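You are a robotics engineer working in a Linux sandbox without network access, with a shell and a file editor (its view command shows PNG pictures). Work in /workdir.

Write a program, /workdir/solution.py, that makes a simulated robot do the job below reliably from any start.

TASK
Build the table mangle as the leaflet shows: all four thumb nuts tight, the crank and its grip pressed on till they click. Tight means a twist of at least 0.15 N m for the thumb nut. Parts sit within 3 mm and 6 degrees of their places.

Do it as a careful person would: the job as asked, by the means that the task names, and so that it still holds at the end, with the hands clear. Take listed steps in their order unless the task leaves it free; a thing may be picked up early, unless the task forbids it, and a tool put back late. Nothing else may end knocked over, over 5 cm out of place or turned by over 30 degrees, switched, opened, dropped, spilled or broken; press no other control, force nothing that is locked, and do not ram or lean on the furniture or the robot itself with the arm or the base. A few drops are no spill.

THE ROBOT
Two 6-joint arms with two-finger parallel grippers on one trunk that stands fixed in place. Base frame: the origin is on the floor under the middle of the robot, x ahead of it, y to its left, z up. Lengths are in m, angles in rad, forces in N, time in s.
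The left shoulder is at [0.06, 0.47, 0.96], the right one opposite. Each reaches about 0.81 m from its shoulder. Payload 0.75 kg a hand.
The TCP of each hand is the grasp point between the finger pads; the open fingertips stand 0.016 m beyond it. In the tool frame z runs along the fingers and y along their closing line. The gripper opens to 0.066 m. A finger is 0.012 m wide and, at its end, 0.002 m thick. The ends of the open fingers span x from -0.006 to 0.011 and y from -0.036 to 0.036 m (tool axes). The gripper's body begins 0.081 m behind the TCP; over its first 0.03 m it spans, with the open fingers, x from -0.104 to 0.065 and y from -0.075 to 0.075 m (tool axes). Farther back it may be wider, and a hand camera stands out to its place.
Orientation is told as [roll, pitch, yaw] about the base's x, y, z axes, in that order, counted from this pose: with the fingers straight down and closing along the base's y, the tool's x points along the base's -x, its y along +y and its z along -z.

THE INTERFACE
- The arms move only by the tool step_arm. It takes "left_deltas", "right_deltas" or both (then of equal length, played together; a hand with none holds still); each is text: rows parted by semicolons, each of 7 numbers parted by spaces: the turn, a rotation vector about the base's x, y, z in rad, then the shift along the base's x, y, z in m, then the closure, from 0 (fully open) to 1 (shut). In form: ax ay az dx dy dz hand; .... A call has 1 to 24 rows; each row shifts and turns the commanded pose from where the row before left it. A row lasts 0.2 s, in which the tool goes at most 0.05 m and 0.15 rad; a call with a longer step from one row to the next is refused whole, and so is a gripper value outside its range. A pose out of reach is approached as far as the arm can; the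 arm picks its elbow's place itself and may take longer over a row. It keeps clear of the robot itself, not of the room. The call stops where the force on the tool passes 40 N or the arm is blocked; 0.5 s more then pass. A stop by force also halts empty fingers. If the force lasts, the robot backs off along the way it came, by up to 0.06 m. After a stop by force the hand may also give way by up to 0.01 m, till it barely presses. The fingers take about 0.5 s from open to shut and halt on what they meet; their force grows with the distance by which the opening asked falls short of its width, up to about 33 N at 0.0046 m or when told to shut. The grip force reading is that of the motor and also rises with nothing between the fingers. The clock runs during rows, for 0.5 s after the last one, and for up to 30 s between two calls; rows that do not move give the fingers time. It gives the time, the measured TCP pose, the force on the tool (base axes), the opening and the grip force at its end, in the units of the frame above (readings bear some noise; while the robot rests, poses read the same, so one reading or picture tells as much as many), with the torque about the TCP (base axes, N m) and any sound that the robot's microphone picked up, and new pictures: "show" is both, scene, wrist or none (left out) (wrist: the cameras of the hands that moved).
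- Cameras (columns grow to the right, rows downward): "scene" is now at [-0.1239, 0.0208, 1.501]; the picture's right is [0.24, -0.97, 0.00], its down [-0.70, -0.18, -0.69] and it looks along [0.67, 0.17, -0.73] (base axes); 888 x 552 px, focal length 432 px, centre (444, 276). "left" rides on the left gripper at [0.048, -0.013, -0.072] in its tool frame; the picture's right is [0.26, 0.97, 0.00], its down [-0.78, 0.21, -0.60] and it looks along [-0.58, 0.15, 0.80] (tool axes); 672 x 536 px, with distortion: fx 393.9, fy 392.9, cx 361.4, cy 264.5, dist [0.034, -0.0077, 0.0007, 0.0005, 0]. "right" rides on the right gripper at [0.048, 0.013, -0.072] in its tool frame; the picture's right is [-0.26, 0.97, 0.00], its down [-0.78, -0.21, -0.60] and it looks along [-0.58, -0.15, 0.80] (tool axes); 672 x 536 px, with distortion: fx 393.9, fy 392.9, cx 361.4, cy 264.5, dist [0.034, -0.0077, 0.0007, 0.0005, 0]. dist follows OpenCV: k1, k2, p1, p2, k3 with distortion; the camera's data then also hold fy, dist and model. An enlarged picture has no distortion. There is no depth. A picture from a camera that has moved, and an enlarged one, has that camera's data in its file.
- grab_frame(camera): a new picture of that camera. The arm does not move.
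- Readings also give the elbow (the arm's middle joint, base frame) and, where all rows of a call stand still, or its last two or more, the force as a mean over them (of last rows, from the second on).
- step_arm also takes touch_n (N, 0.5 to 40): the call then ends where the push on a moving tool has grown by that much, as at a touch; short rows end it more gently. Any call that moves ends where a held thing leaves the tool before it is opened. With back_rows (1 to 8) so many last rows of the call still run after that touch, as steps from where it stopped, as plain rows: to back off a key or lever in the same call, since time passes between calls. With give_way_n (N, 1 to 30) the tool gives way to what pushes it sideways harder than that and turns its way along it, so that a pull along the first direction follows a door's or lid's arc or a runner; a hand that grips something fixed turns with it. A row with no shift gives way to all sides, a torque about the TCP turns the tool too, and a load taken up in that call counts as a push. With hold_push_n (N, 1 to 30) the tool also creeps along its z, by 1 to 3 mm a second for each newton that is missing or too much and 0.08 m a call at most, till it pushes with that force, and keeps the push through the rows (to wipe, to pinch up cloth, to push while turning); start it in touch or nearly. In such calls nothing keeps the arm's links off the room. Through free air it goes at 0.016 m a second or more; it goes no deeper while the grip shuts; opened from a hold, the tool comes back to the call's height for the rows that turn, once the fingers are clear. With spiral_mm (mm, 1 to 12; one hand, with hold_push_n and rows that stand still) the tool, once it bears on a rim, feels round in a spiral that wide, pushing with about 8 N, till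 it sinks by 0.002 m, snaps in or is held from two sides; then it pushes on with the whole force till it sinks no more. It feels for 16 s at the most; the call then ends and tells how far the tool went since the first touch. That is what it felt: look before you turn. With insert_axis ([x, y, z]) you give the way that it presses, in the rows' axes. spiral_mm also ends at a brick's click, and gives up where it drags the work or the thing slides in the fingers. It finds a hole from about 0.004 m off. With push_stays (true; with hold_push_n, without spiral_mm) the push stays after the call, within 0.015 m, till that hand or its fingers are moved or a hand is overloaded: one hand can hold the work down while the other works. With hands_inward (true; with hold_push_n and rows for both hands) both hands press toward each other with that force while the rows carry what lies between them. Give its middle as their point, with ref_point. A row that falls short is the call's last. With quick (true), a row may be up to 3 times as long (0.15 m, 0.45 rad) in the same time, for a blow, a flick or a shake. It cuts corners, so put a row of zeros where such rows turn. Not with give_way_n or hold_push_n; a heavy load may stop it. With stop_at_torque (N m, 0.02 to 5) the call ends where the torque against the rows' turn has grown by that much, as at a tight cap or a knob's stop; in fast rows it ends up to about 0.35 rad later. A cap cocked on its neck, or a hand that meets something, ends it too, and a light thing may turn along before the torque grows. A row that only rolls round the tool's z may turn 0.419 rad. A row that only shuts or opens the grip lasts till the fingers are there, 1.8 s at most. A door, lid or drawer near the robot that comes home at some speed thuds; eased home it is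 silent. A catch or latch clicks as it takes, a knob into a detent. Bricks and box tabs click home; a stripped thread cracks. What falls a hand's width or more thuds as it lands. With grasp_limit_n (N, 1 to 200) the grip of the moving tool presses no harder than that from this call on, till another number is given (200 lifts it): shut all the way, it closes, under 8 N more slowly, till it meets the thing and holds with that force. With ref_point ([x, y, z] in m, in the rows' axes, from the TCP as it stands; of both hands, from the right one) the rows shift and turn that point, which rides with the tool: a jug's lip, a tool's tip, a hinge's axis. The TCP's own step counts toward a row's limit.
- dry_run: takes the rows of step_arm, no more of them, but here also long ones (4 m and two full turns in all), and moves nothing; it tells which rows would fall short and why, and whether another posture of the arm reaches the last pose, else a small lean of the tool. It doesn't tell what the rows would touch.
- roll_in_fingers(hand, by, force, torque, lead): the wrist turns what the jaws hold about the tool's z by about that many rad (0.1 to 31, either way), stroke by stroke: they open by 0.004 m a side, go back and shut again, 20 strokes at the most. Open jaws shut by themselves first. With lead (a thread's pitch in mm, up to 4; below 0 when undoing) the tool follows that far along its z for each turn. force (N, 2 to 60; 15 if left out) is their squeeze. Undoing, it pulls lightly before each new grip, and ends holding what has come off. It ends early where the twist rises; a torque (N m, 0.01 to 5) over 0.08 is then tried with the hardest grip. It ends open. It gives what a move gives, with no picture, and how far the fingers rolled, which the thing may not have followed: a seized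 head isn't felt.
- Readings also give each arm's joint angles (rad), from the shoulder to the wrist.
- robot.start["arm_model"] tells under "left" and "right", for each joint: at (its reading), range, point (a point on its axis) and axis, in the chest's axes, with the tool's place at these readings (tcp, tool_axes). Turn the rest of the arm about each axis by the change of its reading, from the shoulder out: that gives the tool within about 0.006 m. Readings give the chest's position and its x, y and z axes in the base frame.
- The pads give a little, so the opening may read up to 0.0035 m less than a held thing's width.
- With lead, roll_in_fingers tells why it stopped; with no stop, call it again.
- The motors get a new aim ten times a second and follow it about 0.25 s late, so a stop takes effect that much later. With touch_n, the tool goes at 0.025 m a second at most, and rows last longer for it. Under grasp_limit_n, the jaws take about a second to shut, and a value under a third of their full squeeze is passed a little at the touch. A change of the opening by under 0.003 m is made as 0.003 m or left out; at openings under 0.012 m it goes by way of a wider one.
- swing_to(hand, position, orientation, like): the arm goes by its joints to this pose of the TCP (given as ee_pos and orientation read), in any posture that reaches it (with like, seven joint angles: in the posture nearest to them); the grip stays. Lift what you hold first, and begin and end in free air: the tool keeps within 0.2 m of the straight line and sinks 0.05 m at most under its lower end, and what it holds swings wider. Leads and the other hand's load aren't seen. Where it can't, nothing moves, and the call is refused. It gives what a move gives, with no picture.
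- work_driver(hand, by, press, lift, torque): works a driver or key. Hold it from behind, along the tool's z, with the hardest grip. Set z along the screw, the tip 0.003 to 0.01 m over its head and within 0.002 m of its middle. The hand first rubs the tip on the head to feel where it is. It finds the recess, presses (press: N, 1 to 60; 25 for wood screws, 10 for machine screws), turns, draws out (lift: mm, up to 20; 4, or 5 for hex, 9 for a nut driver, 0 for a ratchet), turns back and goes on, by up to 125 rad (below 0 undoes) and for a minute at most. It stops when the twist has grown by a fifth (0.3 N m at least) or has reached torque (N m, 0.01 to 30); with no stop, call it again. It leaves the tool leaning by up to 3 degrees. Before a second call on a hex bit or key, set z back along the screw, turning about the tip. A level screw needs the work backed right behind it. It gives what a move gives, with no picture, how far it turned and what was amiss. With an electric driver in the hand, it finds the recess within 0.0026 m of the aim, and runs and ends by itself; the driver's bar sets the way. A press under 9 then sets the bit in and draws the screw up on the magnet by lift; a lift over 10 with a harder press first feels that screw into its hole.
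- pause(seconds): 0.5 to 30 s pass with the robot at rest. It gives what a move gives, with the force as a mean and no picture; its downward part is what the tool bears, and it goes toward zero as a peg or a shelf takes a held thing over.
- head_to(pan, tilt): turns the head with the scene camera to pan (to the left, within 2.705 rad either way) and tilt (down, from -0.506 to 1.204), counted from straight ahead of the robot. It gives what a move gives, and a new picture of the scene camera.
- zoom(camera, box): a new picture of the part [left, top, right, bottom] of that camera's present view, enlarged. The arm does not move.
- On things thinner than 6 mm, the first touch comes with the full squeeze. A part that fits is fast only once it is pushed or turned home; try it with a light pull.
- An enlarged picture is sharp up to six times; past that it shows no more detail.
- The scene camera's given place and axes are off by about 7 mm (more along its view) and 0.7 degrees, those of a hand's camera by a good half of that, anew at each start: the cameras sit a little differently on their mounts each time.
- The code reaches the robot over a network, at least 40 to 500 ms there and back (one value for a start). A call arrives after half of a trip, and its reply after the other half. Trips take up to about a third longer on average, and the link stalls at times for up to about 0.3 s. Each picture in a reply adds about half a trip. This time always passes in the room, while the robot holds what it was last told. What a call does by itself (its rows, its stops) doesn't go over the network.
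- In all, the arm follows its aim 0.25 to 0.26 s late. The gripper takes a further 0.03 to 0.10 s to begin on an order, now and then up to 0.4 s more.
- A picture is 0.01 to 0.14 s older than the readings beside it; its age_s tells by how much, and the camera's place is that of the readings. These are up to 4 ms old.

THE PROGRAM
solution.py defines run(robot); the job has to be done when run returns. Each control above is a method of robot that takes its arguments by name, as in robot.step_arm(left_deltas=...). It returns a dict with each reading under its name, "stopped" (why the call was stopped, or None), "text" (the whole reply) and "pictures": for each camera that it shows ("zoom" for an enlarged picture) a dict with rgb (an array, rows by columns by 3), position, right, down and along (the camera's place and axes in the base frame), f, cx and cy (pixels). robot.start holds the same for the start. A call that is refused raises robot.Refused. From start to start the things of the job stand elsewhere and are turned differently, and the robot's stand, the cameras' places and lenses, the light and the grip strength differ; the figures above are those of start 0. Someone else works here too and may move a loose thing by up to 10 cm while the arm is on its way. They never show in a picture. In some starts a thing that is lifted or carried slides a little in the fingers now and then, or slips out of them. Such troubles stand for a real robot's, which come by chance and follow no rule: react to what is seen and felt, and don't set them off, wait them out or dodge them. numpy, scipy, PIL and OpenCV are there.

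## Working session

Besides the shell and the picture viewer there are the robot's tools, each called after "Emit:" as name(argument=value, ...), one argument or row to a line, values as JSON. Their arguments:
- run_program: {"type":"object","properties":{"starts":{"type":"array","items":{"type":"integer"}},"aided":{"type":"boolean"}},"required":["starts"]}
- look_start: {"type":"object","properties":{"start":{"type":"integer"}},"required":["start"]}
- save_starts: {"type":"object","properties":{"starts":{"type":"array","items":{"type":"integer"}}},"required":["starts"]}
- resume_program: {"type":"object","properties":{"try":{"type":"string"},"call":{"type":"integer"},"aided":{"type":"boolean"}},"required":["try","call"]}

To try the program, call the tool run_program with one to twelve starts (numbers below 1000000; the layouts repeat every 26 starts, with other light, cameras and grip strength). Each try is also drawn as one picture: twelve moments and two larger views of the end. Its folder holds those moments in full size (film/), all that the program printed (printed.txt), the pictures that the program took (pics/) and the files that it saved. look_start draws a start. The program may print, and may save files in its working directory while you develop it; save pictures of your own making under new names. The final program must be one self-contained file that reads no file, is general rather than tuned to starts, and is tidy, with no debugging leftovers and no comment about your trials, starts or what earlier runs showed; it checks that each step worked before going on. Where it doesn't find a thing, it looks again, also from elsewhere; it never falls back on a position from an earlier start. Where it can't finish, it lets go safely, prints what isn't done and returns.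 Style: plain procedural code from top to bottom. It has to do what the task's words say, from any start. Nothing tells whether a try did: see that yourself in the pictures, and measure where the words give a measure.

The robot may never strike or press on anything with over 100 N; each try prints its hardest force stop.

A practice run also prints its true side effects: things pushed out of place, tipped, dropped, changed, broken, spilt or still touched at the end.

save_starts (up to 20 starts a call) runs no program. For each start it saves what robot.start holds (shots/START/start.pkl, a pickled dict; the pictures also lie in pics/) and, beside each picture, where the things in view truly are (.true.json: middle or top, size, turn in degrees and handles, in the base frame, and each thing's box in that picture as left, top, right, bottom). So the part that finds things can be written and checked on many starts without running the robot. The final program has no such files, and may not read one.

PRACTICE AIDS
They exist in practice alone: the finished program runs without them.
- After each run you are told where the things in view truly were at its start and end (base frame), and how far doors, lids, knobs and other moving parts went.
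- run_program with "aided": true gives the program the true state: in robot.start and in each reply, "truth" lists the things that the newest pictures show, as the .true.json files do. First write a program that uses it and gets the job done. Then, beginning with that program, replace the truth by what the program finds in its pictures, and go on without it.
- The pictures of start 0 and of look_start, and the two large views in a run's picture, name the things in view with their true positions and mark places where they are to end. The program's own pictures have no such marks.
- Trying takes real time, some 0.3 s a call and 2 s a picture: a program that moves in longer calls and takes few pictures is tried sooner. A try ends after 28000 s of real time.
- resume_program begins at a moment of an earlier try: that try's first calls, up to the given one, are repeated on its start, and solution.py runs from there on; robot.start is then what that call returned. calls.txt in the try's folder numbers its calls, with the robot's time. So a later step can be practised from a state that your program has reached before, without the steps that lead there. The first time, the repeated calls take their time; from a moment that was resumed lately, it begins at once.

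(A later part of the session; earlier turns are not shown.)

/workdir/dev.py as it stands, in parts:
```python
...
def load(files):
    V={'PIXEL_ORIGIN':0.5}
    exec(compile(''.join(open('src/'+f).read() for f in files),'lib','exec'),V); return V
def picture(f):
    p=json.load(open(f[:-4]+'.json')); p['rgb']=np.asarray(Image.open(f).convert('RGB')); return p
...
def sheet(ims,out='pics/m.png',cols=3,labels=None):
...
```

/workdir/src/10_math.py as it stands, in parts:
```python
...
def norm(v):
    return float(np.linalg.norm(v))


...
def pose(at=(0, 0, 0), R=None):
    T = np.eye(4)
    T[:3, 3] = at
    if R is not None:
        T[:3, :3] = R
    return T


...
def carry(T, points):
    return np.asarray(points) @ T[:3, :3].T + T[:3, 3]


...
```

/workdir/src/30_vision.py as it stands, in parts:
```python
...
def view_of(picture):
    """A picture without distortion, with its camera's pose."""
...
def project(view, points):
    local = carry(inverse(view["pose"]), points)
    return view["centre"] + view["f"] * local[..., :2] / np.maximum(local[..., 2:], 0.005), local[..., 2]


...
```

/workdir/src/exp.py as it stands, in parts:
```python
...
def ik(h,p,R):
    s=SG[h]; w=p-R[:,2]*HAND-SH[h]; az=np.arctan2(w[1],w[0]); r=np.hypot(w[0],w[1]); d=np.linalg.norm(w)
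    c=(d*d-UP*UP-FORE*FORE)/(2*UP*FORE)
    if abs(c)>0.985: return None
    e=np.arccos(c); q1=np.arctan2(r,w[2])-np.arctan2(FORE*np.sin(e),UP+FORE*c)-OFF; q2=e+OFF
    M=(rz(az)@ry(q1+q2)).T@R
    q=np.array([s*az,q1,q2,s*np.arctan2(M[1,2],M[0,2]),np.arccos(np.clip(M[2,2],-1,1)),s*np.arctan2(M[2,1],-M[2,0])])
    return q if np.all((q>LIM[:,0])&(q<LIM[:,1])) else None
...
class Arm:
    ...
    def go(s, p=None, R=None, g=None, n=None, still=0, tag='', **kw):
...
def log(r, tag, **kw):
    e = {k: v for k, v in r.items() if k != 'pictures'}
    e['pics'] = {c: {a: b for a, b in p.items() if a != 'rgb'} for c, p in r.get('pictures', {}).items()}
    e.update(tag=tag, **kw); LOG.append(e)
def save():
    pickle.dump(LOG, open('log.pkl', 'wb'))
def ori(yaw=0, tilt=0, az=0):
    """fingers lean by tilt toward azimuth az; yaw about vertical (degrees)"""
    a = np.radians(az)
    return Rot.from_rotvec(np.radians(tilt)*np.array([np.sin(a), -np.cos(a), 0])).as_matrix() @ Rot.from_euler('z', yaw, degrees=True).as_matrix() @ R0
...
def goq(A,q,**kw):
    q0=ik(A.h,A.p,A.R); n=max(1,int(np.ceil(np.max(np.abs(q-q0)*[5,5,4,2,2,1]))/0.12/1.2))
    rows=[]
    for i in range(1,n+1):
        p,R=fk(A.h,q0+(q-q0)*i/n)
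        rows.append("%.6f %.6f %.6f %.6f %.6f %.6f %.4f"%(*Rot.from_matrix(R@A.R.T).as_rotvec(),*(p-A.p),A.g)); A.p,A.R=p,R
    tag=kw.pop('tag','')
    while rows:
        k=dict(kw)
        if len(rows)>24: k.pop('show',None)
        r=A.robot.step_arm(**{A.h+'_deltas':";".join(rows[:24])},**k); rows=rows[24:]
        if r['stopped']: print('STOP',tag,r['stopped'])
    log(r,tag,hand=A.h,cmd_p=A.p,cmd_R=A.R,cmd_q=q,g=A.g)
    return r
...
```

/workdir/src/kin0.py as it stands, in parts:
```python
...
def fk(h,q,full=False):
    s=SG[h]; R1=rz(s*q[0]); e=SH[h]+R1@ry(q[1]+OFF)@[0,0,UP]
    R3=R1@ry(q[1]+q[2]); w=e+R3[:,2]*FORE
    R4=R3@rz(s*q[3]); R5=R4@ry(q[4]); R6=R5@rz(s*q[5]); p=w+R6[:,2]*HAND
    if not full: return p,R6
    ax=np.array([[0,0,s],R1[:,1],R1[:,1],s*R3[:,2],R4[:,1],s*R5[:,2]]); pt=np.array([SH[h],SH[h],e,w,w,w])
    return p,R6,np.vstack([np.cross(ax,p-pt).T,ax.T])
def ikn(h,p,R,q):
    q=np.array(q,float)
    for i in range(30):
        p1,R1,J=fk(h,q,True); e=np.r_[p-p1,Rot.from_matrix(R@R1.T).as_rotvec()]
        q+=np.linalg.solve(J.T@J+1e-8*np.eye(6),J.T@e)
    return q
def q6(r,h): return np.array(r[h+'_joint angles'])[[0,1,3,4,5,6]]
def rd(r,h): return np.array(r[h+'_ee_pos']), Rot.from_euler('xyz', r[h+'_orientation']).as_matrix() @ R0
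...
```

```bash
cd /workdir; cat > an3.py <<'E'
from dev import *
sys.path.insert(0,'src'); from kin0 import *
np.set_printoptions(precision=1)
L=pickle.load(open('runs/005_start1/log.pkl','rb')); pq=None
for e in L[1:5]+[x for x in L if x['tag']=='t2'][:48:2]+[x for x in L if x['tag']=='rand'][:22]:
    h=e['hand']; q=q6(e,h); qc=ikn(h,e['cmd_p'],e['cmd_R'],q); p,R,J=fk(h,q,True)
    tau=J.T@np.r_[e[h+'_contact_force'],e[h+'_wrist_torque']]
    if pq is not None: print(e['tag'],e['time'],'dqc',((qc-pqc)*1000).round().astype(int),'dq',((q-pq)*1000).round().astype(int),'e',((qc-q)*1000).round().astype(int),'F',np.array(e[h+'_contact_force']),'tau',tau)
    pq,pqc=q,qc
E
python3 an3.py
```

```text
still 3.7 dqc [0 0 0 0 0 0] dq [-2  0  2  0 -2 -2] e [  1  11   5  -7 -11   1] F [ 3.5 -3.8  6. ] tau [ 0.4 -2.2 -2.8  0.1 -0.6 -0. ]
still 5.3 dqc [0 0 0 0 0 0] dq [ 0  0  0  0 -2  0] e [ 1 11  5 -7 -9  1] F [ 2.9 -3.5  5.1] tau [ 0.4 -1.8 -2.3  0.1 -0.5  0. ]
still 6.9 dqc [0 0 0 0 0 0] dq [0 2 2 0 0 0] e [ 1  9  3 -7 -9  1] F [ 2.9 -3.3  5.4] tau [ 0.3 -2.  -2.4  0.1 -0.5  0. ]
t2 102.7 dqc [ 0 -1 -3  0  5  0] dq [ 0 26  5  2 -1  0] e [  1 -18  -5  -9  -3   1] F [10.  -8.8 -3. ] tau [ 0.2  1.1 -2.9  0.1 -2.6  0. ]
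t2 104.6 dqc [ 0 -3 -6  0  9  0] dq [ 0 -2  0  0  1  0] e [  1 -18 -12  -9   5   1] F [ 4.6 -3.2 -6. ] tau [-0.1  2.  -0.3 -0.1 -1.6 -0. ]
t2 106.6 dqc [ 0 -2 -7  0  9  0] dq [-2 -3 -4  0 11 -2] e [  3 -18 -14  -9   3   3] F [ 0.5 -1.4 -7.8] tau [ 0.3  2.9  1.4  0.1 -0.7  0. ]
t2 108.6 dqc [ 0 -2 -7  0  9  0] dq [-1 -2 -5  0  9 -1] e [  4 -18 -16  -9   3   4] F [-2.   0.4 -8.7] tau [ 0.4  3.3  2.5  0.2 -0.2  0. ]
t2 110.5 dqc [ 0 -2 -7  0  9  0] dq [ 0 -2 -7  0  8  0] e [  4 -19 -16  -9   4   4] F [-0.8  0.2 -9.3] tau [ 0.1  3.6  2.4  0.1 -0.3 -0. ]
t2 112.5 dqc [ 0 -2 -7  0  9  0] dq [ 0 -1 -7  0  9  0] e [  4 -20 -16  -9   4   4] F [ 0.5 -0.1 -8.8] tau [-0.1  3.3  1.9 -0.  -0.6  0. ]
t2 114.5 dqc [0 0 0 0 0 0] dq [ 0 -2 -5  0  7  0] e [  4 -18 -11  -9  -3   4] F [ 2.3 -1.6 -5.8] tau [-0.1  2.4  0.8 -0.1 -0.7 -0. ]
t2 116.4 dqc [ 0  2  7  0 -9  0] dq [ 0 -2  0  0 -2  0] e [  4 -14  -4  -9 -10   4] F [ 6.3 -4.7 -2.1] tau [-0.1  1.3 -1.1 -0.  -1.1 -0. ]
t2 118.4 dqc [ 0  2  7  0 -9  0] dq [ 0  0  0  0 -8  0] e [  4 -11   3  -9 -11   4] F [ 12.8 -10.3   2.4] tau [ 0.1 -0.6 -4.7  0.1 -2.8 -0. ]
t2 120.3 dqc [ 0  2  7  0 -9  0] dq [  0  -2   9   0 -11   0] e [ 4 -7  1 -9 -9  4] F [11.6 -8.6  2.7] tau [-0.2 -0.8 -4.3 -0.1 -2.4 -0. ]
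t2 122.3 dqc [ 0  2  7  0 -9  0] dq [  0   0   8   0 -10   0] e [ 4 -4 -1 -9 -8  4] F [11.8 -9.   2.9] tau [-0.2 -0.9 -4.5  0.  -2.5  0. ]
t2 124.3 dqc [ 0  3  6  0 -9  0] dq [  0   0   7   0 -11   0] e [ 4 -2 -1 -9 -6  4] F [10.5 -7.4  4.1] tau [-0.3 -1.5 -4.3 -0.1 -2.1  0. ]
t2 126.2 dqc [ 0  3  6  0 -9  0] dq [ 0  0  2  0 -5  0] e [  4   1   3  -9 -10   4] F [ 8.7 -6.3  4. ] tau [-0.2 -1.4 -3.7 -0.1 -1.7 -0. ]
t2 128.2 dqc [ 0  3  6  0 -9  0] dq [ 0 -1  7  0 -9  0] e [  4   5   3  -9 -10   4] F [ 8.2 -6.   4.7] tau [-0.2 -1.7 -3.7 -0.1 -1.6 -0. ]
t2 130.2 dqc [ 0  3  6  0 -9  0] dq [  0   0   7   0 -10   0] e [ 4  7  2 -9 -9  4] F [ 8.1 -5.4  5. ] tau [-0.3 -1.8 -3.7 -0.1 -1.5 -0. ]
t2 132.1 dqc [ 0  3  6  0 -9  0] dq [  0   0   9   0 -12   0] e [ 4 10 -1 -9 -6  4] F [ 5.5 -3.8  5.1] tau [-0.2 -1.9 -2.9 -0.1 -0.9 -0. ]
t2 134.1 dqc [ 0  3  6  0 -9  0] dq [ 0  1  9  0 -7  0] e [ 4 12 -4 -9 -8  4] F [ 5.5 -4.9  5.2] tau [ 0.2 -1.9 -3.1  0.1 -1.  -0. ]
t2 136.1 dqc [ 0  3  6  0 -9  0] dq [ 0  0  1  0 -7  0] e [  4  15   1  -9 -10   4] F [ 3.1 -3.9  6.6] tau [ 0.5 -2.5 -2.8  0.2 -0.5 -0. ]
t2 138.0 dqc [0 0 0 0 0 0] dq [ 0  0  4  0 -6  0] e [ 4 15 -3 -9 -4  4] F [ 1.9 -1.3  3.7] tau [-0.1 -1.5 -1.5 -0.  -0.3  0. ]
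t2 140.0 dqc [ 0 -3 -6  0  9  0] dq [0 0 2 0 6 0] e [  4  12 -11  -9  -1   4] F [-6.   5.4 -2.2] tau [-0.2  0.7  2.5 -0.1  1.2 -0. ]
t2 142.0 dqc [ 0 -3 -6  0  9  0] dq [ 0  0 -6  0 10  0] e [  4   9 -11  -9  -2   4] F [-9.6  8.  -5.4] tau [-0.1  2.1  4.7 -0.1  2.  -0. ]
t2 143.9 dqc [ 0 -3 -6  0  9  0] dq [ 0  0 -1  0  7  0] e [  4   6 -16  -9   0   4] F [-7.5  6.1 -6.3] tau [-0.1  2.4  4.1 -0.1  1.5  0. ]
t2 145.9 dqc [ 0 -3 -6  0  9  0] dq [ 0  0 -7  0  5  0] e [  4   4 -15  -9   4   4] F [-6.9  5.6 -6.8] tau [-0.1  2.7  4.1 -0.   1.4  0. ]
t2 147.9 dqc [ 0 -3 -6  0  9  0] dq [ 0  0 -4  0  9  0] e [  4   1 -18  -9   4   4] F [-5.   4.8 -6.6] tau [-0.3  2.5  3.4 -0.1  0.9 -0. ]
rand 246.6 dqc [ 195  -93  147 -429 -219 -644] dq [ 188  -73  119 -405 -197 -665] e [ 11 -19  10 -33 -18  25] F [ 12.5 -14.1  -0.2] tau [ 1.   0.4 -4.9 -0.3 -3.3  0.1]
rand 250.9 dqc [-603 -347  290  779  -63 1004] dq [-586 -361  298  733  -73 1036] e [-6 -5  3 13 -8 -6] F [12.9 -3.2  2.6] tau [-0.7  0.  -4.   0.2 -2.2 -0.1]
rand 254.6 dqc [ 588  446 -615 -614   78 -783] dq [ 571  424 -598 -571   69 -808] e [ 11  17 -15 -30   1  19] F [-11.8  14.8  -4.9] tau [-1.3  1.1  5.6  0.2  3.6  0.1]
rand 256.6 dqc [ -36 -361  646   -7 -171  -85] dq [ -37 -335  623   -3 -159 -101] e [ 12  -9   8 -35 -11  35] F [  9.2 -11.8   0.5] tau [ 1.   0.2 -4.3  0.1 -2.5  0. ]
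rand 260.4 dqc [ -76   76 -356   55  249 1637] dq [ -58   49 -334    3  238 1674] e [ -6  18 -13  17   0  -2] F [-10.3  10.4  -7.7] tau [-0.8  1.6  5.5  0.2  2.8 -0.1]
rand 262.4 dqc [-111   87  107  212 -177 -707] dq [-115   78  103  222 -180 -702] e [-2 27 -9  7  3 -7] F [ 0.5 -1.6  6.6] tau [ 0.4 -2.3 -2.2  0.1 -0.2 -0. ]
rand 264.5 dqc [ -374  -367   198   113   163 -1167] dq [ -386  -330   175   143   183 -1185] e [ 10 -10  14 -22 -17  11] F [13.1 -3.7  3.2] tau [-0.2 -0.4 -4.6  0.1 -3.2 -0. ]
rand 267.3 dqc [ 449  445 -395 -171  129 1608] dq [ 465  407 -355 -204  107 1622] e [ -5  28 -26  11   4  -3] F [-11.6  10.8  -6. ] tau [-0.5  1.5  5.4  0.1  2.8  0. ]
rand 270.5 dqc [ -474  -670   659   407  -212 -1967] dq [ -496  -628   611   436  -183 -1981] e [ 16 -14  22 -18 -25  11] F [11.4 -4.6  3.5] tau [-0.3 -0.5 -4.4  0.6 -2.8 -0. ]
rand 273.5 dqc [ 598  685 -696 -327  217 1876] dq [ 616  649 -644 -356  176 1892] e [ -1  22 -30  11  16  -5] F [-10.3  12.5  -6.6] tau [-0.3  1.8  5.7 -0.2  3.  -0.1]
rand 275.1 dqc [  15   11   86 -130  -92 -399] dq [  12   12   61 -113  -72 -393] e [  2  21  -5  -6  -4 -10] F [ 2.3 -2.   7.6] tau [-0.2 -2.8 -2.8 -0.1 -0.4  0.1]
rand 277.7 dqc [ -384  -589   611  -132  -149 -1318] dq [ -403  -557   585  -100  -127 -1367] e [ 20 -10  20 -38 -26  39] F [10.4 -6.5  4.6] tau [ 0.8 -0.5 -4.4 -0.1 -2.2 -0. ]
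rand 279.6 dqc [ -61  120 -143   -2   33  603] dq [ -58   86 -112  -16    7  604] e [ 17  24 -11 -24   1  38] F [-10.5   3.6  -6.7] tau [-0.2  1.2  4.7  0.6  2.   0. ]
rand 281.6 dqc [ 211  438 -588   68  165  310] dq [ 215  442 -579   53  157  334] e [ 13  20 -20  -8   8  14] F [-12.8  10.5  -5.6] tau [-1.1  1.1  5.2 -0.1  3.1 -0. ]
rand 284.0 dqc [-139 -266  320  151  108  739] dq [-122 -234  291  131  117  752] e [ -4 -12   9  12   0   0] F [12.7 -8.1  2.3] tau [ 0.6 -0.4 -4.9  0.1 -3.5 -0. ]
rand 285.8 dqc [-119   26  254 -416 -601    0] dq [-124   -7  257 -393 -583  -14] e [  2  21   6 -11 -18  14] F [ 2.8 -1.7  7.2] tau [ 0.3 -2.4 -3.2 -0.3 -0.7  0.1]
rand 287.6 dqc [-153 -358   31  574  486 -535] dq [-157 -334   37  560  459 -517] e [ 5 -3  0  3  9 -4] F [ 9.7 -2.9  0.2] tau [-0.   0.3 -2.7  0.1 -2.3  0. ]
rand 289.6 dqc [ 115  394 -218 -271 -154 -398] dq [  99  369 -203 -248 -138 -420] e [ 21  22 -15 -20  -7  18] F [-11.8   4.4  -2.1] tau [-0.7  0.9  4.6  0.1  3.   0.1]
rand 292.4 dqc [   86  -395   319   389   -27 -1125] dq [   69  -362   285   395    -3 -1144] e [ 38 -11  19 -26 -31  37] F [11.6 -4.8  2.5] tau [-0.6 -0.5 -4.4  0.2 -3.  -0. ]
rand 294.2 dqc [  41  381 -436   -4  -24  125] dq [  62  362 -428   -5  -21  140] e [ 17   8  11 -25 -34  22] F [-12.3   5.2  -6.7] tau [ 0.7  1.3  5.1 -0.5  2.6 -0.1]
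rand 296.9 dqc [ 243   22  -94 -242  312 1367] dq [ 250   10  -70 -262  275 1379] e [ 11  20 -13  -5   3  10] F [-9.3  7.2 -6.6] tau [0.1 1.3 4.5 0.1 2.2 0. ]
rand 298.9 dqc [  40  297 -143 -155 -292 -477] dq [  35  292 -118 -140 -293 -478] e [ 16  25 -38 -20   5  11] F [-12.3  10.4  -1.6] tau [-0.4  1.1  5.3  0.3  3.6  0.1]
```

```bash
cd /workdir; cat src/exp.py > solution.py; cat >> solution.py <<'E'
def both(A,B,qa,qb,tag):
    out={}
    for arm,qs in ((A,qa),(B,qb)):
        rows=[]
        for q in qs:
            p,R=fk(arm.h,q); rows.append("%.7f %.7f %.7f %.7f %.7f %.7f %.4f"%(*Rot.from_matrix(R@arm.R.T).as_rotvec(),*(p-arm.p),arm.g)); arm.p,arm.R=p,R
        out[arm.h+'_deltas']=";".join(rows)
    r=A.robot.step_arm(**out); log(r,tag,qs={'left':np.array(qa),'right':np.array(qb)}); return r
def run(robot):
    L, Rr = Arm(robot,'left'), Arm(robot,'right'); rng=np.random.default_rng(1)
    log(robot.start,'start')
    for pl,ol,pr,orr in (((0.3,0.4,0.98),ori(-20),(0.3,-0.3,0.98),ori(20)),((0.46,0.1,1.02),ori(-40,25,-40),(0.46,-0.14,1.02),ori(-30,25,0)),((0.45,0.3,1.0),ori(60),(0.45,-0.3,1.05),ori(90,50,40))):
        q0=[ik('left',np.array(pl),ol),ik('right',np.array(pr),orr)]
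        goq(L,q0[0],tag='go'); goq(Rr,q0[1],tag='go')
        q=[a.copy() for a in q0]
        for k in range(10):
            n=[a+np.where(rng.random(6)<.5,1,-1)*rng.uniform(0,.035,6) if k%2 else a+np.where(b>a,-1,1)*rng.uniform(.03,.04,6) for a,b in zip(q0,q)]
            both(L,Rr,*[[b+(a-b)*t for t in (.34,.67,1)] for a,b in zip(n,q)],'step'); q=n
            if k%3==0: both(L,Rr,*[[a]*3 for a in q],'still')
        amp=np.array([.02,.03,.025,.035,.025,.035])
        for k in range(3):
            n=[a+rng.normal(size=6)*.005 for a in q0]
            both(L,Rr,*[[(a+b)/2]+[a+amp*s*(-1)**(i+k) for i,s in enumerate(np.linspace(1,0,11)) for _ in (0,1)] for a,b in zip(n,q)],'dither'); q=n
        for s in (1,-1,1):
            for k in range(7):
                n=[a+s*.007 for a in q]; both(L,Rr,*[[a] for a in n],'ramp'); q=n
    goq(Rr, ik('right',np.array([0.3,-0.5,1.1]),ori()))
    c=robot.start['pictures']['scene']; P=np.array([.3,.2,1.1]); a=P-np.array(c['position']); a/=np.linalg.norm(a)
    if robot.start['pictures']['scene']['f']>0 and os.getcwd().endswith('start1'):
      for nm,R in (('a',ori(0,35,0)),('b',ori(90,35,180)),('c',ori(0,35,180)),('d',ori(180,35,180)),('e',ori(-90,35,180)),('f',ori(0,90,-90)),('g',ori(90,90,-90)),('h',ori(-90,90,-90))):
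        q=ik('left',P+R[:,2]*.08,R)
        if q is None: print('skip',nm); continue
        goq(L,q,tag=nm)
        d=P-c['position']; u=c['cx']+c['f']*(d@c['right'])/(d@c['along']); v=c['cy']+c['f']*(d@c['down'])/(d@c['along']); w=c['f']*.23/np.linalg.norm(d)
        log(robot.zoom(camera='scene',box=[int(u-w),int(max(0,v-w*.62)),int(u+w),int(v+w*.62)]),'z'+nm)
    save()
E
echo ok
```

```text
ok
```

Emit:
run_program(
  starts=[1,28,55],
)

```text
start 1: the program crashed; ended at 31 s after 18 calls; force stops 0; side effects: none; picture: runs/009_start1/film.png
truly, at the start (base frame, m): drip pan middle [0.468, -0.075, 0.76], turned -90.0 degrees; side frame middle [0.463, 0.405, 0.829], turned -90.0 degrees; lower bearing middle [0.242, 0.323, 0.761], turned -5.0 degrees; upper bearing middle [0.26, 0.409, 0.766], turned -110.0 degrees; rubber buffer middle [0.256, -0.12, 0.759], turned 33.0 degrees; side frame middle [0.463, 0.48, 0.829], turned -90.0 degrees; lower bearing middle [0.358, 0.48, 0.761], turned -90.0 degrees; upper bearing middle [0.312, 0.457, 0.766], turned 91.0 degrees; rubber buffer middle [0.232, -0.211, 0.759], turned 78.0 degrees; drive roller middle [0.267, 0.14, 0.774], turned 0.0 degrees; top roller middle [0.337, 0.15, 0.774], turned 0.0 degrees; top bar middle [0.378, 0.33, 0.763], turned 0.0 degrees; thumb nut middle [0.283, -0.02, 0.757], turned -90.0 degrees; thumb nut middle [0.242, -0.044, 0.757], turned -9.0 degrees; thumb nut middle [0.278, -0.167, 0.757], turned 64.0 degrees; thumb nut middle [0.324, -0.184, 0.757], turned 119.0 degrees
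truly, at the end (base frame, m): drip pan middle [0.468, -0.075, 0.76], turned -90.0 degrees; side frame middle [0.463, 0.405, 0.829], turned -90.0 degrees; lower bearing middle [0.242, 0.323, 0.761], turned -5.0 degrees; upper bearing middle [0.26, 0.409, 0.766], turned -110.0 degrees; rubber buffer middle [0.256, -0.12, 0.759], turned 33.0 degrees; side frame middle [0.463, 0.48, 0.829], turned -90.0 degrees; lower bearing middle [0.358, 0.48, 0.761], turned -90.0 degrees; upper bearing middle [0.312, 0.457, 0.766], turned 91.0 degrees; rubber buffer middle [0.232, -0.211, 0.759], turned 78.0 degrees; drive roller middle [0.267, 0.14, 0.774], turned 0.0 degrees; top roller middle [0.337, 0.15, 0.774], turned 0.0 degrees; top bar middle [0.378, 0.33, 0.763], turned 0.0 degrees; thumb nut middle [0.283, -0.02, 0.757], turned -90.0 degrees; thumb nut middle [0.242, -0.044, 0.757], turned -9.0 degrees; thumb nut middle [0.278, -0.167, 0.757], turned 64.0 degrees; thumb nut middle [0.324, -0.184, 0.757], turned 119.0 degrees
Traceback (most recent call last):
  File "solution.py", line 114, in run
    both(L,Rr,*[[(a+b)/2]+[a+amp*s*(-1)**(i+k) for i,s in enumerate(np.linspace(1,0,11)) for _ in (0,1)] for a,b in zip(n,q)],'dither'); q=n
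    ~~~~^^^^^^^^^^^^^^^^^^^^^^^^^^^^^^^^^^^^^^^^^^^^^^^^^^^^^^^^^^^^^^^^^^^^^^^^^^^^^^^^^^^^^^^^^^^^^^^^^^^^^^^^^^^^^^^^^^^^^^^^^^^^^^^
  File "solution.py", line 99, in both
    r=A.robot.step_arm(**out); log(r,tag,qs={'left':np.array(qa),'right':np.array(qb)}); return r
Refused: row 4 steps farther than a row can; nothing moved

start 28: the program crashed; ended at 34 s after 18 calls; force stops 0; side effects: none; picture: runs/009_start28/film.png
truly, at the start (base frame, m): drip pan middle [0.468, -0.025, 0.76], turned -90.0 degrees; side frame middle [0.463, 0.455, 0.829], turned -90.0 degrees; lower bearing middle [0.371, 0.541, 0.761], turned 11.0 degrees; rubber buffer middle [0.386, -0.024, 0.759], turned -44.0 degrees; side frame middle [0.463, 0.53, 0.829], turned -90.0 degrees; lower bearing middle [0.423, 0.495, 0.761], turned -88.0 degrees; upper bearing middle [0.292, 0.488, 0.766], turned -59.0 degrees; rubber buffer middle [0.31, -0.097, 0.759], turned 133.0 degrees; drive roller middle [0.267, 0.191, 0.774], turned 0.0 degrees; top roller middle [0.337, 0.2, 0.774], turned 0.0 degrees; top bar middle [0.378, 0.38, 0.763], turned 0.0 degrees; thumb nut middle [0.321, -0.028, 0.757], turned -66.0 degrees; thumb nut middle [0.233, -0.12, 0.757], turned -113.0 degrees; thumb nut middle [0.275, 0.003, 0.757], turned -136.0 degrees; thumb nut middle [0.247, -0.062, 0.757], turned 174.0 degrees; crank middle [0.47, -0.147, 0.773], turned -180.0 degrees
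truly, at the end (base frame, m): drip pan middle [0.468, -0.025, 0.76], turned -90.0 degrees; side frame middle [0.463, 0.455, 0.829], turned -90.0 degrees; lower bearing middle [0.371, 0.541, 0.761], turned 11.0 degrees; rubber buffer middle [0.386, -0.024, 0.759], turned -44.0 degrees; side frame middle [0.463, 0.53, 0.829], turned -90.0 degrees; lower bearing middle [0.423, 0.495, 0.761], turned -88.0 degrees; upper bearing middle [0.292, 0.488, 0.766], turned -59.0 degrees; rubber buffer middle [0.31, -0.097, 0.759], turned 133.0 degrees; drive roller middle [0.267, 0.191, 0.774], turned 0.0 degrees; top roller middle [0.337, 0.2, 0.774], turned 0.0 degrees; top bar middle [0.378, 0.38, 0.763], turned 0.0 degrees; thumb nut middle [0.321, -0.028, 0.757], turned -66.0 degrees; thumb nut middle [0.233, -0.12, 0.757], turned -113.0 degrees; thumb nut middle [0.275, 0.003, 0.757], turned -136.0 degrees; thumb nut middle [0.247, -0.062, 0.757], turned 174.0 degrees; crank middle [0.47, -0.147, 0.773], turned -180.0 degrees
Traceback (most recent call last):
  File "solution.py", line 114, in run
    both(L,Rr,*[[(a+b)/2]+[a+amp*s*(-1)**(i+k) for i,s in enumerate(np.linspace(1,0,11)) for _ in (0,1)] for a,b in zip(n,q)],'dither'); q=n
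    ~~~~^^^^^^^^^^^^^^^^^^^^^^^^^^^^^^^^^^^^^^^^^^^^^^^^^^^^^^^^^^^^^^^^^^^^^^^^^^^^^^^^^^^^^^^^^^^^^^^^^^^^^^^^^^^^^^^^^^^^^^^^^^^^^^^
  File "solution.py", line 99, in both
    r=A.robot.step_arm(**out); log(r,tag,qs={'left':np.array(qa),'right':np.array(qb)}); return r
Refused: row 4 steps farther than a row can; nothing moved

start 55: the program crashed; ended at 30 s after 19 calls; force stops 0; side effects: none; picture: runs/009_start55/film.png
truly, at the start (base frame, m): drip pan middle [0.468, 0.025, 0.76], turned -90.0 degrees; side frame middle [0.463, 0.505, 0.829], turned -90.0 degrees; lower bearing middle [0.256, 0.616, 0.761], turned -127.0 degrees; upper bearing middle [0.278, 0.505, 0.766], turned -90.0 degrees; rubber buffer middle [0.368, -0.045, 0.759], turned -7.0 degrees; side frame middle [0.463, 0.58, 0.829], turned -90.0 degrees; lower bearing middle [0.39, 0.609, 0.761], turned -55.0 degrees; upper bearing middle [0.373, 0.555, 0.766], turned -85.0 degrees; rubber buffer middle [0.325, -0.008, 0.759], turned -145.0 degrees; drive roller middle [0.267, 0.241, 0.774], turned 0.0 degrees; top roller middle [0.337, 0.25, 0.774], turned 0.0 degrees; top bar middle [0.378, 0.43, 0.763], turned 0.0 degrees; thumb nut middle [0.239, -0.09, 0.757], turned 75.0 degrees; thumb nut middle [0.373, 0.063, 0.757], turned -62.0 degrees; thumb nut middle [0.283, -0.032, 0.757], turned -90.0 degrees; thumb nut middle [0.385, -0.095, 0.757], turned 128.0 degrees
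truly, at the end (base frame, m): drip pan middle [0.468, 0.025, 0.76], turned -90.0 degrees; side frame middle [0.463, 0.505, 0.829], turned -90.0 degrees; lower bearing middle [0.256, 0.616, 0.761], turned -127.0 degrees; upper bearing middle [0.278, 0.505, 0.766], turned -90.0 degrees; rubber buffer middle [0.368, -0.045, 0.759], turned -7.0 degrees; side frame middle [0.463, 0.58, 0.829], turned -90.0 degrees; lower bearing middle [0.39, 0.609, 0.761], turned -55.0 degrees; upper bearing middle [0.373, 0.555, 0.766], turned -85.0 degrees; rubber buffer middle [0.325, -0.008, 0.759], turned -145.0 degrees; drive roller middle [0.267, 0.241, 0.774], turned 0.0 degrees; top roller middle [0.337, 0.25, 0.774], turned 0.0 degrees; top bar middle [0.378, 0.43, 0.763], turned 0.0 degrees; thumb nut middle [0.239, -0.09, 0.757], turned 75.0 degrees; thumb nut middle [0.373, 0.063, 0.757], turned -62.0 degrees; thumb nut middle [0.283, -0.032, 0.757], turned -90.0 degrees; thumb nut middle [0.385, -0.095, 0.757], turned 128.0 degrees
Traceback (most recent call last):
  File "solution.py", line 114, in run
    both(L,Rr,*[[(a+b)/2]+[a+amp*s*(-1)**(i+k) for i,s in enumerate(np.linspace(1,0,11)) for _ in (0,1)] for a,b in zip(n,q)],'dither'); q=n
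    ~~~~^^^^^^^^^^^^^^^^^^^^^^^^^^^^^^^^^^^^^^^^^^^^^^^^^^^^^^^^^^^^^^^^^^^^^^^^^^^^^^^^^^^^^^^^^^^^^^^^^^^^^^^^^^^^^^^^^^^^^^^^^^^^^^^
  File "solution.py", line 99, in both
    r=A.robot.step_arm(**out); log(r,tag,qs={'left':np.array(qa),'right':np.array(qb)}); return r
Refused: row 4 steps farther than a row can; nothing moved
```

```bash
cd /workdir; python3 - <<'E'
s=open('solution.py').read()
s=s.replace("r=A.robot.step_arm(**out); log","r=A.robot.step_arm(**out,**({'quick':True} if tag=='dither' else {})); log")
s=s.replace("def run(robot):\n","def run(robot):\n    try: run2(robot)\n    finally: save()\ndef run2(robot):\n")
s=s.replace("and os.getcwd().endswith('start1')","")
open('solution.py','w').write(s)
E
```

```text
(no output)
```

Emit:
run_program(
  starts=[1],
)

```text
start 1: the program crashed; ended at 216 s after 128 calls; force stops 0; side effects: none; picture: runs/010_start1/film.png
truly, at the start (base frame, m): drip pan middle [0.468, -0.075, 0.76], turned -90.0 degrees; side frame middle [0.463, 0.405, 0.829], turned -90.0 degrees; lower bearing middle [0.242, 0.323, 0.761], turned -5.0 degrees; upper bearing middle [0.26, 0.409, 0.766], turned -110.0 degrees; rubber buffer middle [0.256, -0.12, 0.759], turned 33.0 degrees; side frame middle [0.463, 0.48, 0.829], turned -90.0 degrees; lower bearing middle [0.358, 0.48, 0.761], turned -90.0 degrees; upper bearing middle [0.312, 0.457, 0.766], turned 91.0 degrees; rubber buffer middle [0.232, -0.211, 0.759], turned 78.0 degrees; drive roller middle [0.267, 0.14, 0.774], turned 0.0 degrees; top roller middle [0.337, 0.15, 0.774], turned 0.0 degrees; top bar middle [0.378, 0.33, 0.763], turned 0.0 degrees; thumb nut middle [0.283, -0.02, 0.757], turned -90.0 degrees; thumb nut middle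 [0.242, -0.044, 0.757], turned -9.0 degrees; thumb nut middle [0.278, -0.167, 0.757], turned 64.0 degrees; thumb nut middle [0.324, -0.184, 0.757], turned 119.0 degrees
truly, at the end (base frame, m): drip pan middle [0.468, -0.075, 0.76], turned -90.0 degrees; side frame middle [0.463, 0.405, 0.829], turned -90.0 degrees; lower bearing middle [0.242, 0.323, 0.761], turned -5.0 degrees; upper bearing middle [0.26, 0.409, 0.766], turned -110.0 degrees; rubber buffer middle [0.256, -0.12, 0.759], turned 33.0 degrees; side frame middle [0.463, 0.48, 0.829], turned -90.0 degrees; lower bearing middle [0.358, 0.48, 0.761], turned -90.0 degrees; upper bearing middle [0.312, 0.457, 0.766], turned 91.0 degrees; rubber buffer middle [0.232, -0.211, 0.759], turned 78.0 degrees; drive roller middle [0.267, 0.14, 0.774], turned 0.0 degrees; top roller middle [0.337, 0.15, 0.774], turned 0.0 degrees; top bar middle [0.378, 0.33, 0.763], turned 0.0 degrees; thumb nut middle [0.283, -0.02, 0.757], turned -90.0 degrees; thumb nut middle [0.242, -0.044, 0.757], turned -9.0 degrees; thumb nut middle [0.278, -0.167, 0.757], turned 64.0 degrees; thumb nut middle [0.324, -0.184, 0.757], turned 119.0 degrees
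Traceback (most recent call last):
  File "solution.py", line 101, in run
    try: run2(robot)
         ~~~~^^^^^^^
  File "solution.py", line 127, in run2
    goq(L,q,tag=nm)
    ~~~^^^^^^^^^^^^
  File "solution.py", line 81, in goq
    r=A.robot.step_arm(**{A.h+'_deltas':";".join(rows[:24])},**k); rows=rows[24:]
Refused: row 1 steps farther than a row can; nothing moved
```

```bash
cd /workdir; cat > an3.py <<'E'
from dev import *
sys.path.insert(0,'src'); from kin0 import *
np.set_printoptions(precision=1,formatter={'int':lambda x:'%3d'%x})
L=pickle.load(open(sys.argv[1]+'/log.pkl','rb')); pq=None; h=sys.argv[2]; I=lambda a:(a*1000).round().astype(int)
for e in [x for x in L if 'qs' in x][int(sys.argv[3]):int(sys.argv[4])]:
    q=q6(e,h); qc=e['qs'][h][-1]
    if pq is not None: print(e['tag'][:3],'dc',I(qc-pqc),'e',I(qc-q))
    pq,pqc=q,qc
E
ls runs | tail -1; python3 an3.py runs/010_start1 left 0 38 > /tmp/a; python3 an3.py runs/010_start1 left 38 76 > /tmp/b; paste /tmp/a /tmp/b
```

```text
010_start1
sti dc [  0   0   0   0   0   0] e [ 21  22  20 -12 -25  20]	sti dc [  0   0   0   0   0   0] e [ 12   4  11 -24  -9  24]
ste dc [-28 -49  -5 -30 -16   0] e [ 15  -4  15 -20 -31  21]	ste dc [ -4 -13 -65   1 -40 -36] e [  8  -9   4 -23 -24  12]
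ste dc [-38  44 -61 -40 -53 -73] e [ 14  21   1 -22 -29  22]	ste dc [-65 -55  63 -63  32  36] e [  9 -31  12 -32 -10  27]
ste dc [ 37 -38   5   0  67  22] e [ 23  -6   8 -20 -19  30]	ste dc [ 50  43 -64  16 -28   0] e [ 12   4   1 -21 -18  18]
sti dc [  0   0   0   0   0   0] e [ 23  -6   8 -20 -19  30]	sti dc [  0   0   0   0   0   0] e [ 10   3   5 -21 -18  18]
ste dc [-46  37  66  60 -67  56] e [ 18  25  14 -17 -26  26]	ste dc [-50 -44  61  45 -43 -69] e [  6 -40  22 -25 -23  17]
ste dc [ 15 -28 -50 -30  46 -24] e [ 24  -4   1 -26 -14  29]	ste dc [ 21   2 -28 -17  20  15] e [ 11 -36   5 -30 -13  22]
ste dc [ 64 -39  46 -31 -42 -52] e [ 26  -4  19 -26 -29  23]	ste dc [ 47  66 -32 -44  50  54] e [  9   6   3 -25 -10  19]
sti dc [  0   0   0   0   0   0] e [ 24  -4  17 -26 -27  23]	sti dc [  0   0   0   0   0   0] e [  8   4   3 -23 -11  19]
ste dc [-44  25 -43  42  44  58] e [ 16  18   5 -17 -19  30]	ste dc [-22 -54  12  47 -50 -25] e [  7 -36  13 -25 -21  16]
ste dc [ 39  45  43 -49 -46 -52] e [ 22  21  22 -28 -32  23]	ste dc [-39  56  56 -56  56 -39] e [  6  13   6 -29  -3  19]
ste dc [-13 -14 -15  27  49  -1] e [ 13   7   5 -16 -22  19]	ste dc [ 60 -51  -5  68 -71  25] e [ 14 -31  -1 -22 -14  25]
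sti dc [  0   0   0   0   0   0] e [ 13   7   7 -16 -22  19]	sti dc [  0   0   0   0   0   0] e [ 13 -29  -1 -22  -9  23]
dit dc [-28 -21 -12  13 -13  28] e [ 21   8  14 -19 -24  24]	dit dc [-25  12 -34 -29  26   8] e [ 14 -10   2 -26 -15  28]
dit dc [  7  -5   0   2 -14   5] e [ 21   5  11 -23 -29  26]	dit dc [  6  -7   4   6  10   5] e [ 15 -12   6 -26 -16  22]
dit dc [  9  -3  -4  -8  13  -7] e [ 22   9  15 -20 -27  24]	dit dc [ -5  12  -6   0  -1  -7] e [  9 -14   0 -23  -7  15]
ram dc [  7   7   7   7   7   7] e [ 23  16  22 -13 -20  26]	ram dc [  7   7   7   7   7   7] e [ 14  -7   6 -23  -4  22]
ram dc [  7   7   7   7   7   7] e [ 25  20  21 -17 -22  33]	ram dc [  7   7   7   7   7   7] e [ 12   0   6 -23  -4  20]
ram dc [  7   7   7   7   7   7] e [ 27  20  21 -19 -22  28]	ram dc [  7   7   7   7   7   7] e [ 11   7   6 -16  -4  17]
ram dc [  7   7   7   7   7   7] e [ 22  18  26 -13 -23  24]	ram dc [  7   7   7   7   7   7] e [ 11   7  11 -21 -13  19]
ram dc [  7   7   7   7   7   7] e [ 25  18  22 -15 -22  26]	ram dc [  7   7   7   7   7   7] e [ 12  11   9 -25  -7  24]
ram dc [  7   7   7   7   7   7] e [ 24  20  22 -13 -20  29]	ram dc [  7   7   7   7   7   7] e [ 12  11   7 -21  -4  24]
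ram dc [  7   7   7   7   7   7] e [ 24  21  21 -12 -22  22]	ram dc [  7   7   7   7   7   7] e [ 11   7  13 -18  -9  15]
ram dc [ -7  -7  -7  -7  -7  -7] e [ 18  13  14 -15 -30  17]	ram dc [ -7  -7  -7  -7  -7  -7] e [  7  -2   6 -25 -18  10]
ram dc [ -7  -7  -7  -7  -7  -7] e [ 15   6   7 -15 -32  12]	ram dc [ -7  -7  -7  -7  -7  -7] e [  7  -9   0 -25 -21   8]
ram dc [ -7  -7  -7  -7  -7  -7] e [ 15  -1  10 -20 -36  15]	ram dc [ -7  -7  -7  -7  -7  -7] e [  9 -16  -3 -23 -20  19]
ram dc [ -7  -7  -7  -7  -7  -7] e [ 17  -8   7 -24 -32  14]	ram dc [ -7  -7  -7  -7  -7  -7] e [  9 -23  -8 -25 -13  17]
ram dc [ -7  -7  -7  -7  -7  -7] e [ 17  -7   5 -22 -30  22]	ram dc [ -7  -7  -7  -7  -7  -7] e [  9 -30  -3 -30 -18  17]
ram dc [ -7  -7  -7  -7  -7  -7] e [ 17  -5   5 -22 -32  19]	ram dc [ -7  -7  -7  -7  -7  -7] e [  9 -31  -3 -26 -23  15]
ram dc [ -7  -7  -7  -7  -7  -7] e [ 20  -3   7 -22 -34  19]	ram dc [ -7  -7  -7  -7  -7  -7] e [ 11 -31  -5 -32 -18  19]
ram dc [  7   7   7   7   7   7] e [ 18   6  14 -15 -27  19]	ram dc [  7   7   7   7   7   7] e [ 12 -23   4 -21 -11  20]
ram dc [  7   7   7   7   7   7] e [ 24  13  19 -17 -23  26]	ram dc [  7   7   7   7   7   7] e [ 12 -16   2 -21  -6  20]
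ram dc [  7   7   7   7   7   7] e [ 24  20  19 -15 -20  29]	ram dc [  7   7   7   7   7   7] e [ 12  -9   4 -21  -4  20]
ram dc [  7   7   7   7   7   7] e [ 25  23  19 -17 -18  26]	ram dc [  7   7   7   7   7   7] e [ 12  -2   4 -21  -6  22]
ram dc [  7   7   7   7   7   7] e [ 22  21  17 -13 -20  22]	ram dc [  7   7   7   7   7   7] e [ 12   5   4 -23  -2  26]
ram dc [  7   7   7   7   7   7] e [ 17  25  15 -12 -20  21]	ram dc [  7   7   7   7   7   7] e [ 12  11   7 -23  -4  17]
ram dc [  7   7   7   7   7   7] e [ 20  25  12 -13 -18  19]	ram dc [  7   7   7   7   7   7] e [ 12   9   6 -19  -2  17]
```

```bash
cd /workdir; cat > an4.py <<'E'
from dev import *
sys.path.insert(0,'src'); from kin0 import *
np.set_printoptions(precision=1)
L=pickle.load(open('runs/010_start1/log.pkl','rb')); S=[x for x in L if 'qs' in x]
for h in ('left','right'):
  p0,R0_=rd(L[0],h); print(h,'start',p0*1000,np.array(L[0][h+'_orientation'])*1000, 'fk-read',1000*(fk(h,q6(L[0],h))[0]-p0))
  for k in range(3):
    B=S[38*k:38*k+38]; qc=np.array([e['qs'][h][-1] for e in B]); q=np.array([q6(e,h) for e in B]); e=(qc-q)*1000
    up=np.r_[20:24,35:38]; dn=np.r_[28:31]; c=(e[up].mean(0)+e[dn].mean(0))/2; d=(e[up].mean(0)-e[dn].mean(0))/2
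    p,R,J=fk(h,q.mean(0),True)
    st=[i for i in range(1,14) if B[i]['tag']=='step']; dq=np.diff(qc,axis=0,prepend=qc[:1])*1000
    res=np.where(np.abs(dq[st])>2.5*d,e[st]-c-d*np.sign(dq[st]),np.nan)
    print(' q',q.mean(0).round(2).tolist(),'centre',c,'band',d,'cart',J@c,'\n   step rms',np.sqrt(np.nanmean(res**2,0)),'step bias',np.nanmean(res*np.sign(dq[st]),0),'ramp sd',e[up].std(0),'dither',(e[14:17]-c).std(0))
E
python3 an4.py; ls runs/010_start1/pics/*.png; tail -5 runs/010_start1/calls.txt | cut -c1-200
```

```text
left start [ 280.1   74.4 1062.2] [10.  7. -2.] fk-read [-0.3 -0.2 -0.6]
 q [0.29, -0.32, 2.18, 0.03, 1.33, -0.08] centre [ 19.9   7.7  12.1 -17.9 -26.6  22. ] band [ 2.  13.1  6.8  4.5  5.6  1.6] cart [  1.4  -1.8  -5.6  15.9 -11.1  -2.3] 
   step rms [2.8 1.9 3.5 3.3 3.7 5.2] step bias [ 2.3  0.6  1.2 -0.  -0.6 -0.2] ramp sd [2.6 2.7 4.5 0.9 1.6 3.1] dither [0.5 1.8 1.7 1.9 1.8 0.8]
 q [0.77, 0.39, 1.28, 0.01, 1.1, 0.06] centre [ 10.3 -11.    2.3 -25.4 -12.4  18.9] band [ 1.  19.7  5.9  4.   6.9  1.6] cart [  0.3  -1.7   5.9  -1.2 -27.8   5. ] 
   step rms [2.2 3.1 7.6 2.4 4.5 3.6] step bias [ 1.2  1.4 -1.8 -1.1 -1.2  2. ] ramp sd [0.5 2.2 2.8 2.3 3.8 4. ] dither [2.9 1.7 2.7 1.5 4.2 5.2]
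 q [0.44, 0.25, 1.48, 0.01, 1.47, 1.47] centre [-2.4 -3.5  2.1  7.7 -6.5 -4. ] band [ 2.5 20.3  3.8  3.4  6.5  2.5] cart [  0.4  -0.8   0.8 -10.4  -3.8  -0.3] 
   step rms [1.8 2.8 7.5 2.  3.8 3.7] step bias [-0.  -1.9  6.2  1.1 -0.5  1.7] ramp sd [1.4 2.6 3.  1.2 3.  3.1] dither [0.9 4.1 5.2 1.5 4.  3.3]
right start [ 430.8 -339.9 1016.6] [-3.  7.  0.] fk-read [-0.2  0.6 -0.6]
 q [0.64, -0.17, 2.05, 0.02, 1.3, 0.28] centre [-0.6  0.6  0.2 -2.2 -3.4  2.4] band [ 1.5 18.3  6.   4.6  4.7 -1.3] cart [ 0.8 -0.1 -0.3 -0.3 -3.4 -2.3] 
   step rms [4.5 5.  3.3 3.9 3.4 7.4] step bias [ 1.9 -2.3  2.8 -3.1  0.7  5.6] ramp sd [1.2 2.9 3.2 1.7 1.2 3.2] dither [1.7 1.9 2.3 0.7 1.8 2. ]
 q [0.83, 0.37, 1.32, -0.33, 1.23, 1.43] centre [ -6.3 -12.1  -5.7  13.9  -4.6  -4.7] band [ 2.5 18.8  3.4  3.9  6.2  1.5] cart [ 1.3  0.4  7.4 23.9 -4.4 -2.1] 
   step rms [2.5 6.2 9.8 3.5 4.2 4.3] step bias [ 0.9 -0.1  0.1 -0.5  0.8  1.6] ramp sd [1.4 3.8 4.7 2.2 3.5 3.1] dither [ 1.2  6.5 13.7  0.5  8.2  1.5]
 q [0.26, -0.18, 2.08, 0.7, 0.6, -1.76] centre [ 10.  -14.3  12.8 -14.4 -35.   15.7] band [ 1.7 16.5  6.   3.   7.1 -0.5] cart [  0.3  -0.8   2.6  -4.6 -24.5 -17.4] 
   step rms [3.7 2.8 4.8 4.1 3.5 7.1] step bias [ 2.6  1.5  1.8 -1.8  0.2  1.7] ramp sd [1.4 0.5 2.5 5.3 2.3 6.5] dither [1.9 2.5 4.7 4.5 3.  2.9]
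runs/010_start1/pics/000_left.png
runs/010_start1/pics/000_right.png
runs/010_start1/pics/000_scene.png
runs/010_start1/pics/155_zoom.png
123 204.9 s step_arm
124 205.8 s step_arm
125 210.6 s step_arm
126 215.4 s step_arm
127 215.7 s zoom
```

```bash
cd /workdir; cat src/exp.py > solution.py; python3 - <<'E'
s=open('/workdir/solution.py').read()
s=s.replace("/0.12/1.2))","/0.12*1.3))").replace("[5,5,4,2,2,1]))/0.12*1.3))","[2,2,2,1.5,1.5,1]))/0.12*1.0))")
s=s.replace("    rows=[]\n    for i in range(1,n+1):","""    P=[fk(A.h,q0+(q-q0)*t) for t in np.linspace(0,1,51)]
    n=int(1+50*max(max(np.linalg.norm(a[0]-b[0])/.04,np.linalg.norm(Rot.from_matrix(a[1]@b[1].T).as_rotvec())/.13) for a,b in zip(P,P[1:])))
    rows=[]
    for i in range(1,n+1):""")
open('/workdir/src/exp.py','w').write(s)
s+='''
def run(robot):
    try: run2(robot)
    finally: save()
def run2(robot):
    L, Rr = Arm(robot,'left'), Arm(robot,'right')
    log(robot.start,'start')
    goq(Rr, ik('right',np.array([0.3,-0.5,1.1]),ori()))
    c=robot.start['pictures']['scene']; P=np.array([.3,.18,1.13])
    for nm,R in (('a',ori(0,35,180)),('b',ori(-45,35,180)),('c',ori(-90,35,180)),('d',ori(-180,35,180)),('f',ori(-90,90,-90)),('g',ori(0,90,-90)),('h',ori(90,90,-90)),('i',ori(0,0,0))):
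        q=ik('left',P+R[:,2]*.08,R)
        if q is None: print('skip',nm); continue
        goq(L,q,tag=nm)
        d=P-c['position']; u=c['cx']+c['f']*(d@c['right'])/(d@c['along']); v=c['cy']+c['f']*(d@c['down'])/(d@c['along']); w=c['f']*.25/np.linalg.norm(d)
        log(robot.zoom(camera='scene',box=[int(u-w),int(max(0,v-w*.62)),int(u+w),int(v+w*.62)]),'z'+nm)
    goq(L,ik('left',np.array([.3,.12,.9]),ori(0)),tag='f')
    for g in (0,.35,.6,.8,1): L.go(g=g,still=3,show='wrist',tag='fing')
'''
open('/workdir/solution.py','w').write(s)
E
```

```text
(no output)
```

Emit:
run_program(
  starts=[1],
)

```text
start 1: the program ran to its end; ended at 42 s after 23 calls; force stops 0; side effects: none; picture: runs/011_start1/film.png
truly, at the start (base frame, m): drip pan middle [0.468, -0.075, 0.76], turned -90.0 degrees; side frame middle [0.463, 0.405, 0.829], turned -90.0 degrees; lower bearing middle [0.242, 0.323, 0.761], turned -5.0 degrees; upper bearing middle [0.26, 0.409, 0.766], turned -110.0 degrees; rubber buffer middle [0.256, -0.12, 0.759], turned 33.0 degrees; side frame middle [0.463, 0.48, 0.829], turned -90.0 degrees; lower bearing middle [0.358, 0.48, 0.761], turned -90.0 degrees; upper bearing middle [0.312, 0.457, 0.766], turned 91.0 degrees; rubber buffer middle [0.232, -0.211, 0.759], turned 78.0 degrees; drive roller middle [0.267, 0.14, 0.774], turned 0.0 degrees; top roller middle [0.337, 0.15, 0.774], turned 0.0 degrees; top bar middle [0.378, 0.33, 0.763], turned 0.0 degrees; thumb nut middle [0.283, -0.02, 0.757], turned -90.0 degrees; thumb nut middle [0.242, -0.044, 0.757], turned -9.0 degrees; thumb nut middle [0.278, -0.167, 0.757], turned 64.0 degrees; thumb nut middle [0.324, -0.184, 0.757], turned 119.0 degrees
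truly, at the end (base frame, m): drip pan middle [0.468, -0.075, 0.76], turned -90.0 degrees; side frame middle [0.463, 0.405, 0.829], turned -90.0 degrees; lower bearing middle [0.242, 0.323, 0.761], turned -5.0 degrees; upper bearing middle [0.26, 0.409, 0.766], turned -110.0 degrees; rubber buffer middle [0.256, -0.12, 0.759], turned 33.0 degrees; side frame middle [0.463, 0.48, 0.829], turned -90.0 degrees; lower bearing middle [0.358, 0.48, 0.761], turned -90.0 degrees; upper bearing middle [0.312, 0.457, 0.766], turned 91.0 degrees; rubber buffer middle [0.232, -0.211, 0.759], turned 78.0 degrees; drive roller middle [0.267, 0.14, 0.774], turned 0.0 degrees; top roller middle [0.337, 0.15, 0.774], turned 0.0 degrees; top bar middle [0.378, 0.33, 0.763], turned 0.0 degrees; thumb nut middle [0.283, -0.02, 0.757], turned -90.0 degrees; thumb nut middle [0.242, -0.044, 0.757], turned -9.0 degrees; thumb nut middle [0.278, -0.167, 0.757], turned 64.0 degrees; thumb nut middle [0.324, -0.184, 0.757], turned 119.0 degrees
```

```bash
cd /workdir; python3 - <<'E'
from dev import *
sys.path.insert(0,'src'); from kin0 import *
V=load(['10_math.py','30_vision.py']); globals().update({k:v for k,v in V.items() if k[0]!='_'})
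L=pickle.load(open('runs/011_start1/log.pkl','rb')); F=sorted(glob.glob('runs/011_start1/pics/*zoom.png')); ims=[]
Zs=[(L[i-1],e) for i,e in enumerate(L) if e['tag'][0]=='z']
for f,(e,z) in zip(F,Zs):
    v=view_of(picture(f)); T=pose(*rd(e,'left')); im=Image.fromarray((255*(v['rgb']/255.)**.55).astype('uint8')); d=ImageDraw.Draw(im)
    for ax,col in ((X,'red'),(Y,'lime'),(Z,'cyan')):
        for k in (range(-10,11,2) if ax is not Z else range(-24,3,2)):
            u=project(v,carry(T,ax*k*.01+(0 if ax is Z else -.08*Z)))[0]; r=3 if k==10 else 1.5; d.ellipse((u[0]-r,u[1]-r,u[0]+r,u[1]+r),fill=col)
    ims.append(im)
sheet(ims,cols=2,labels=[z['tag'] for e,z in Zs]); print(len(ims))
E
```

```text
Traceback (most recent call last):
  File "<stdin>", line 5, in <module>
IndexError: string index out of range
```

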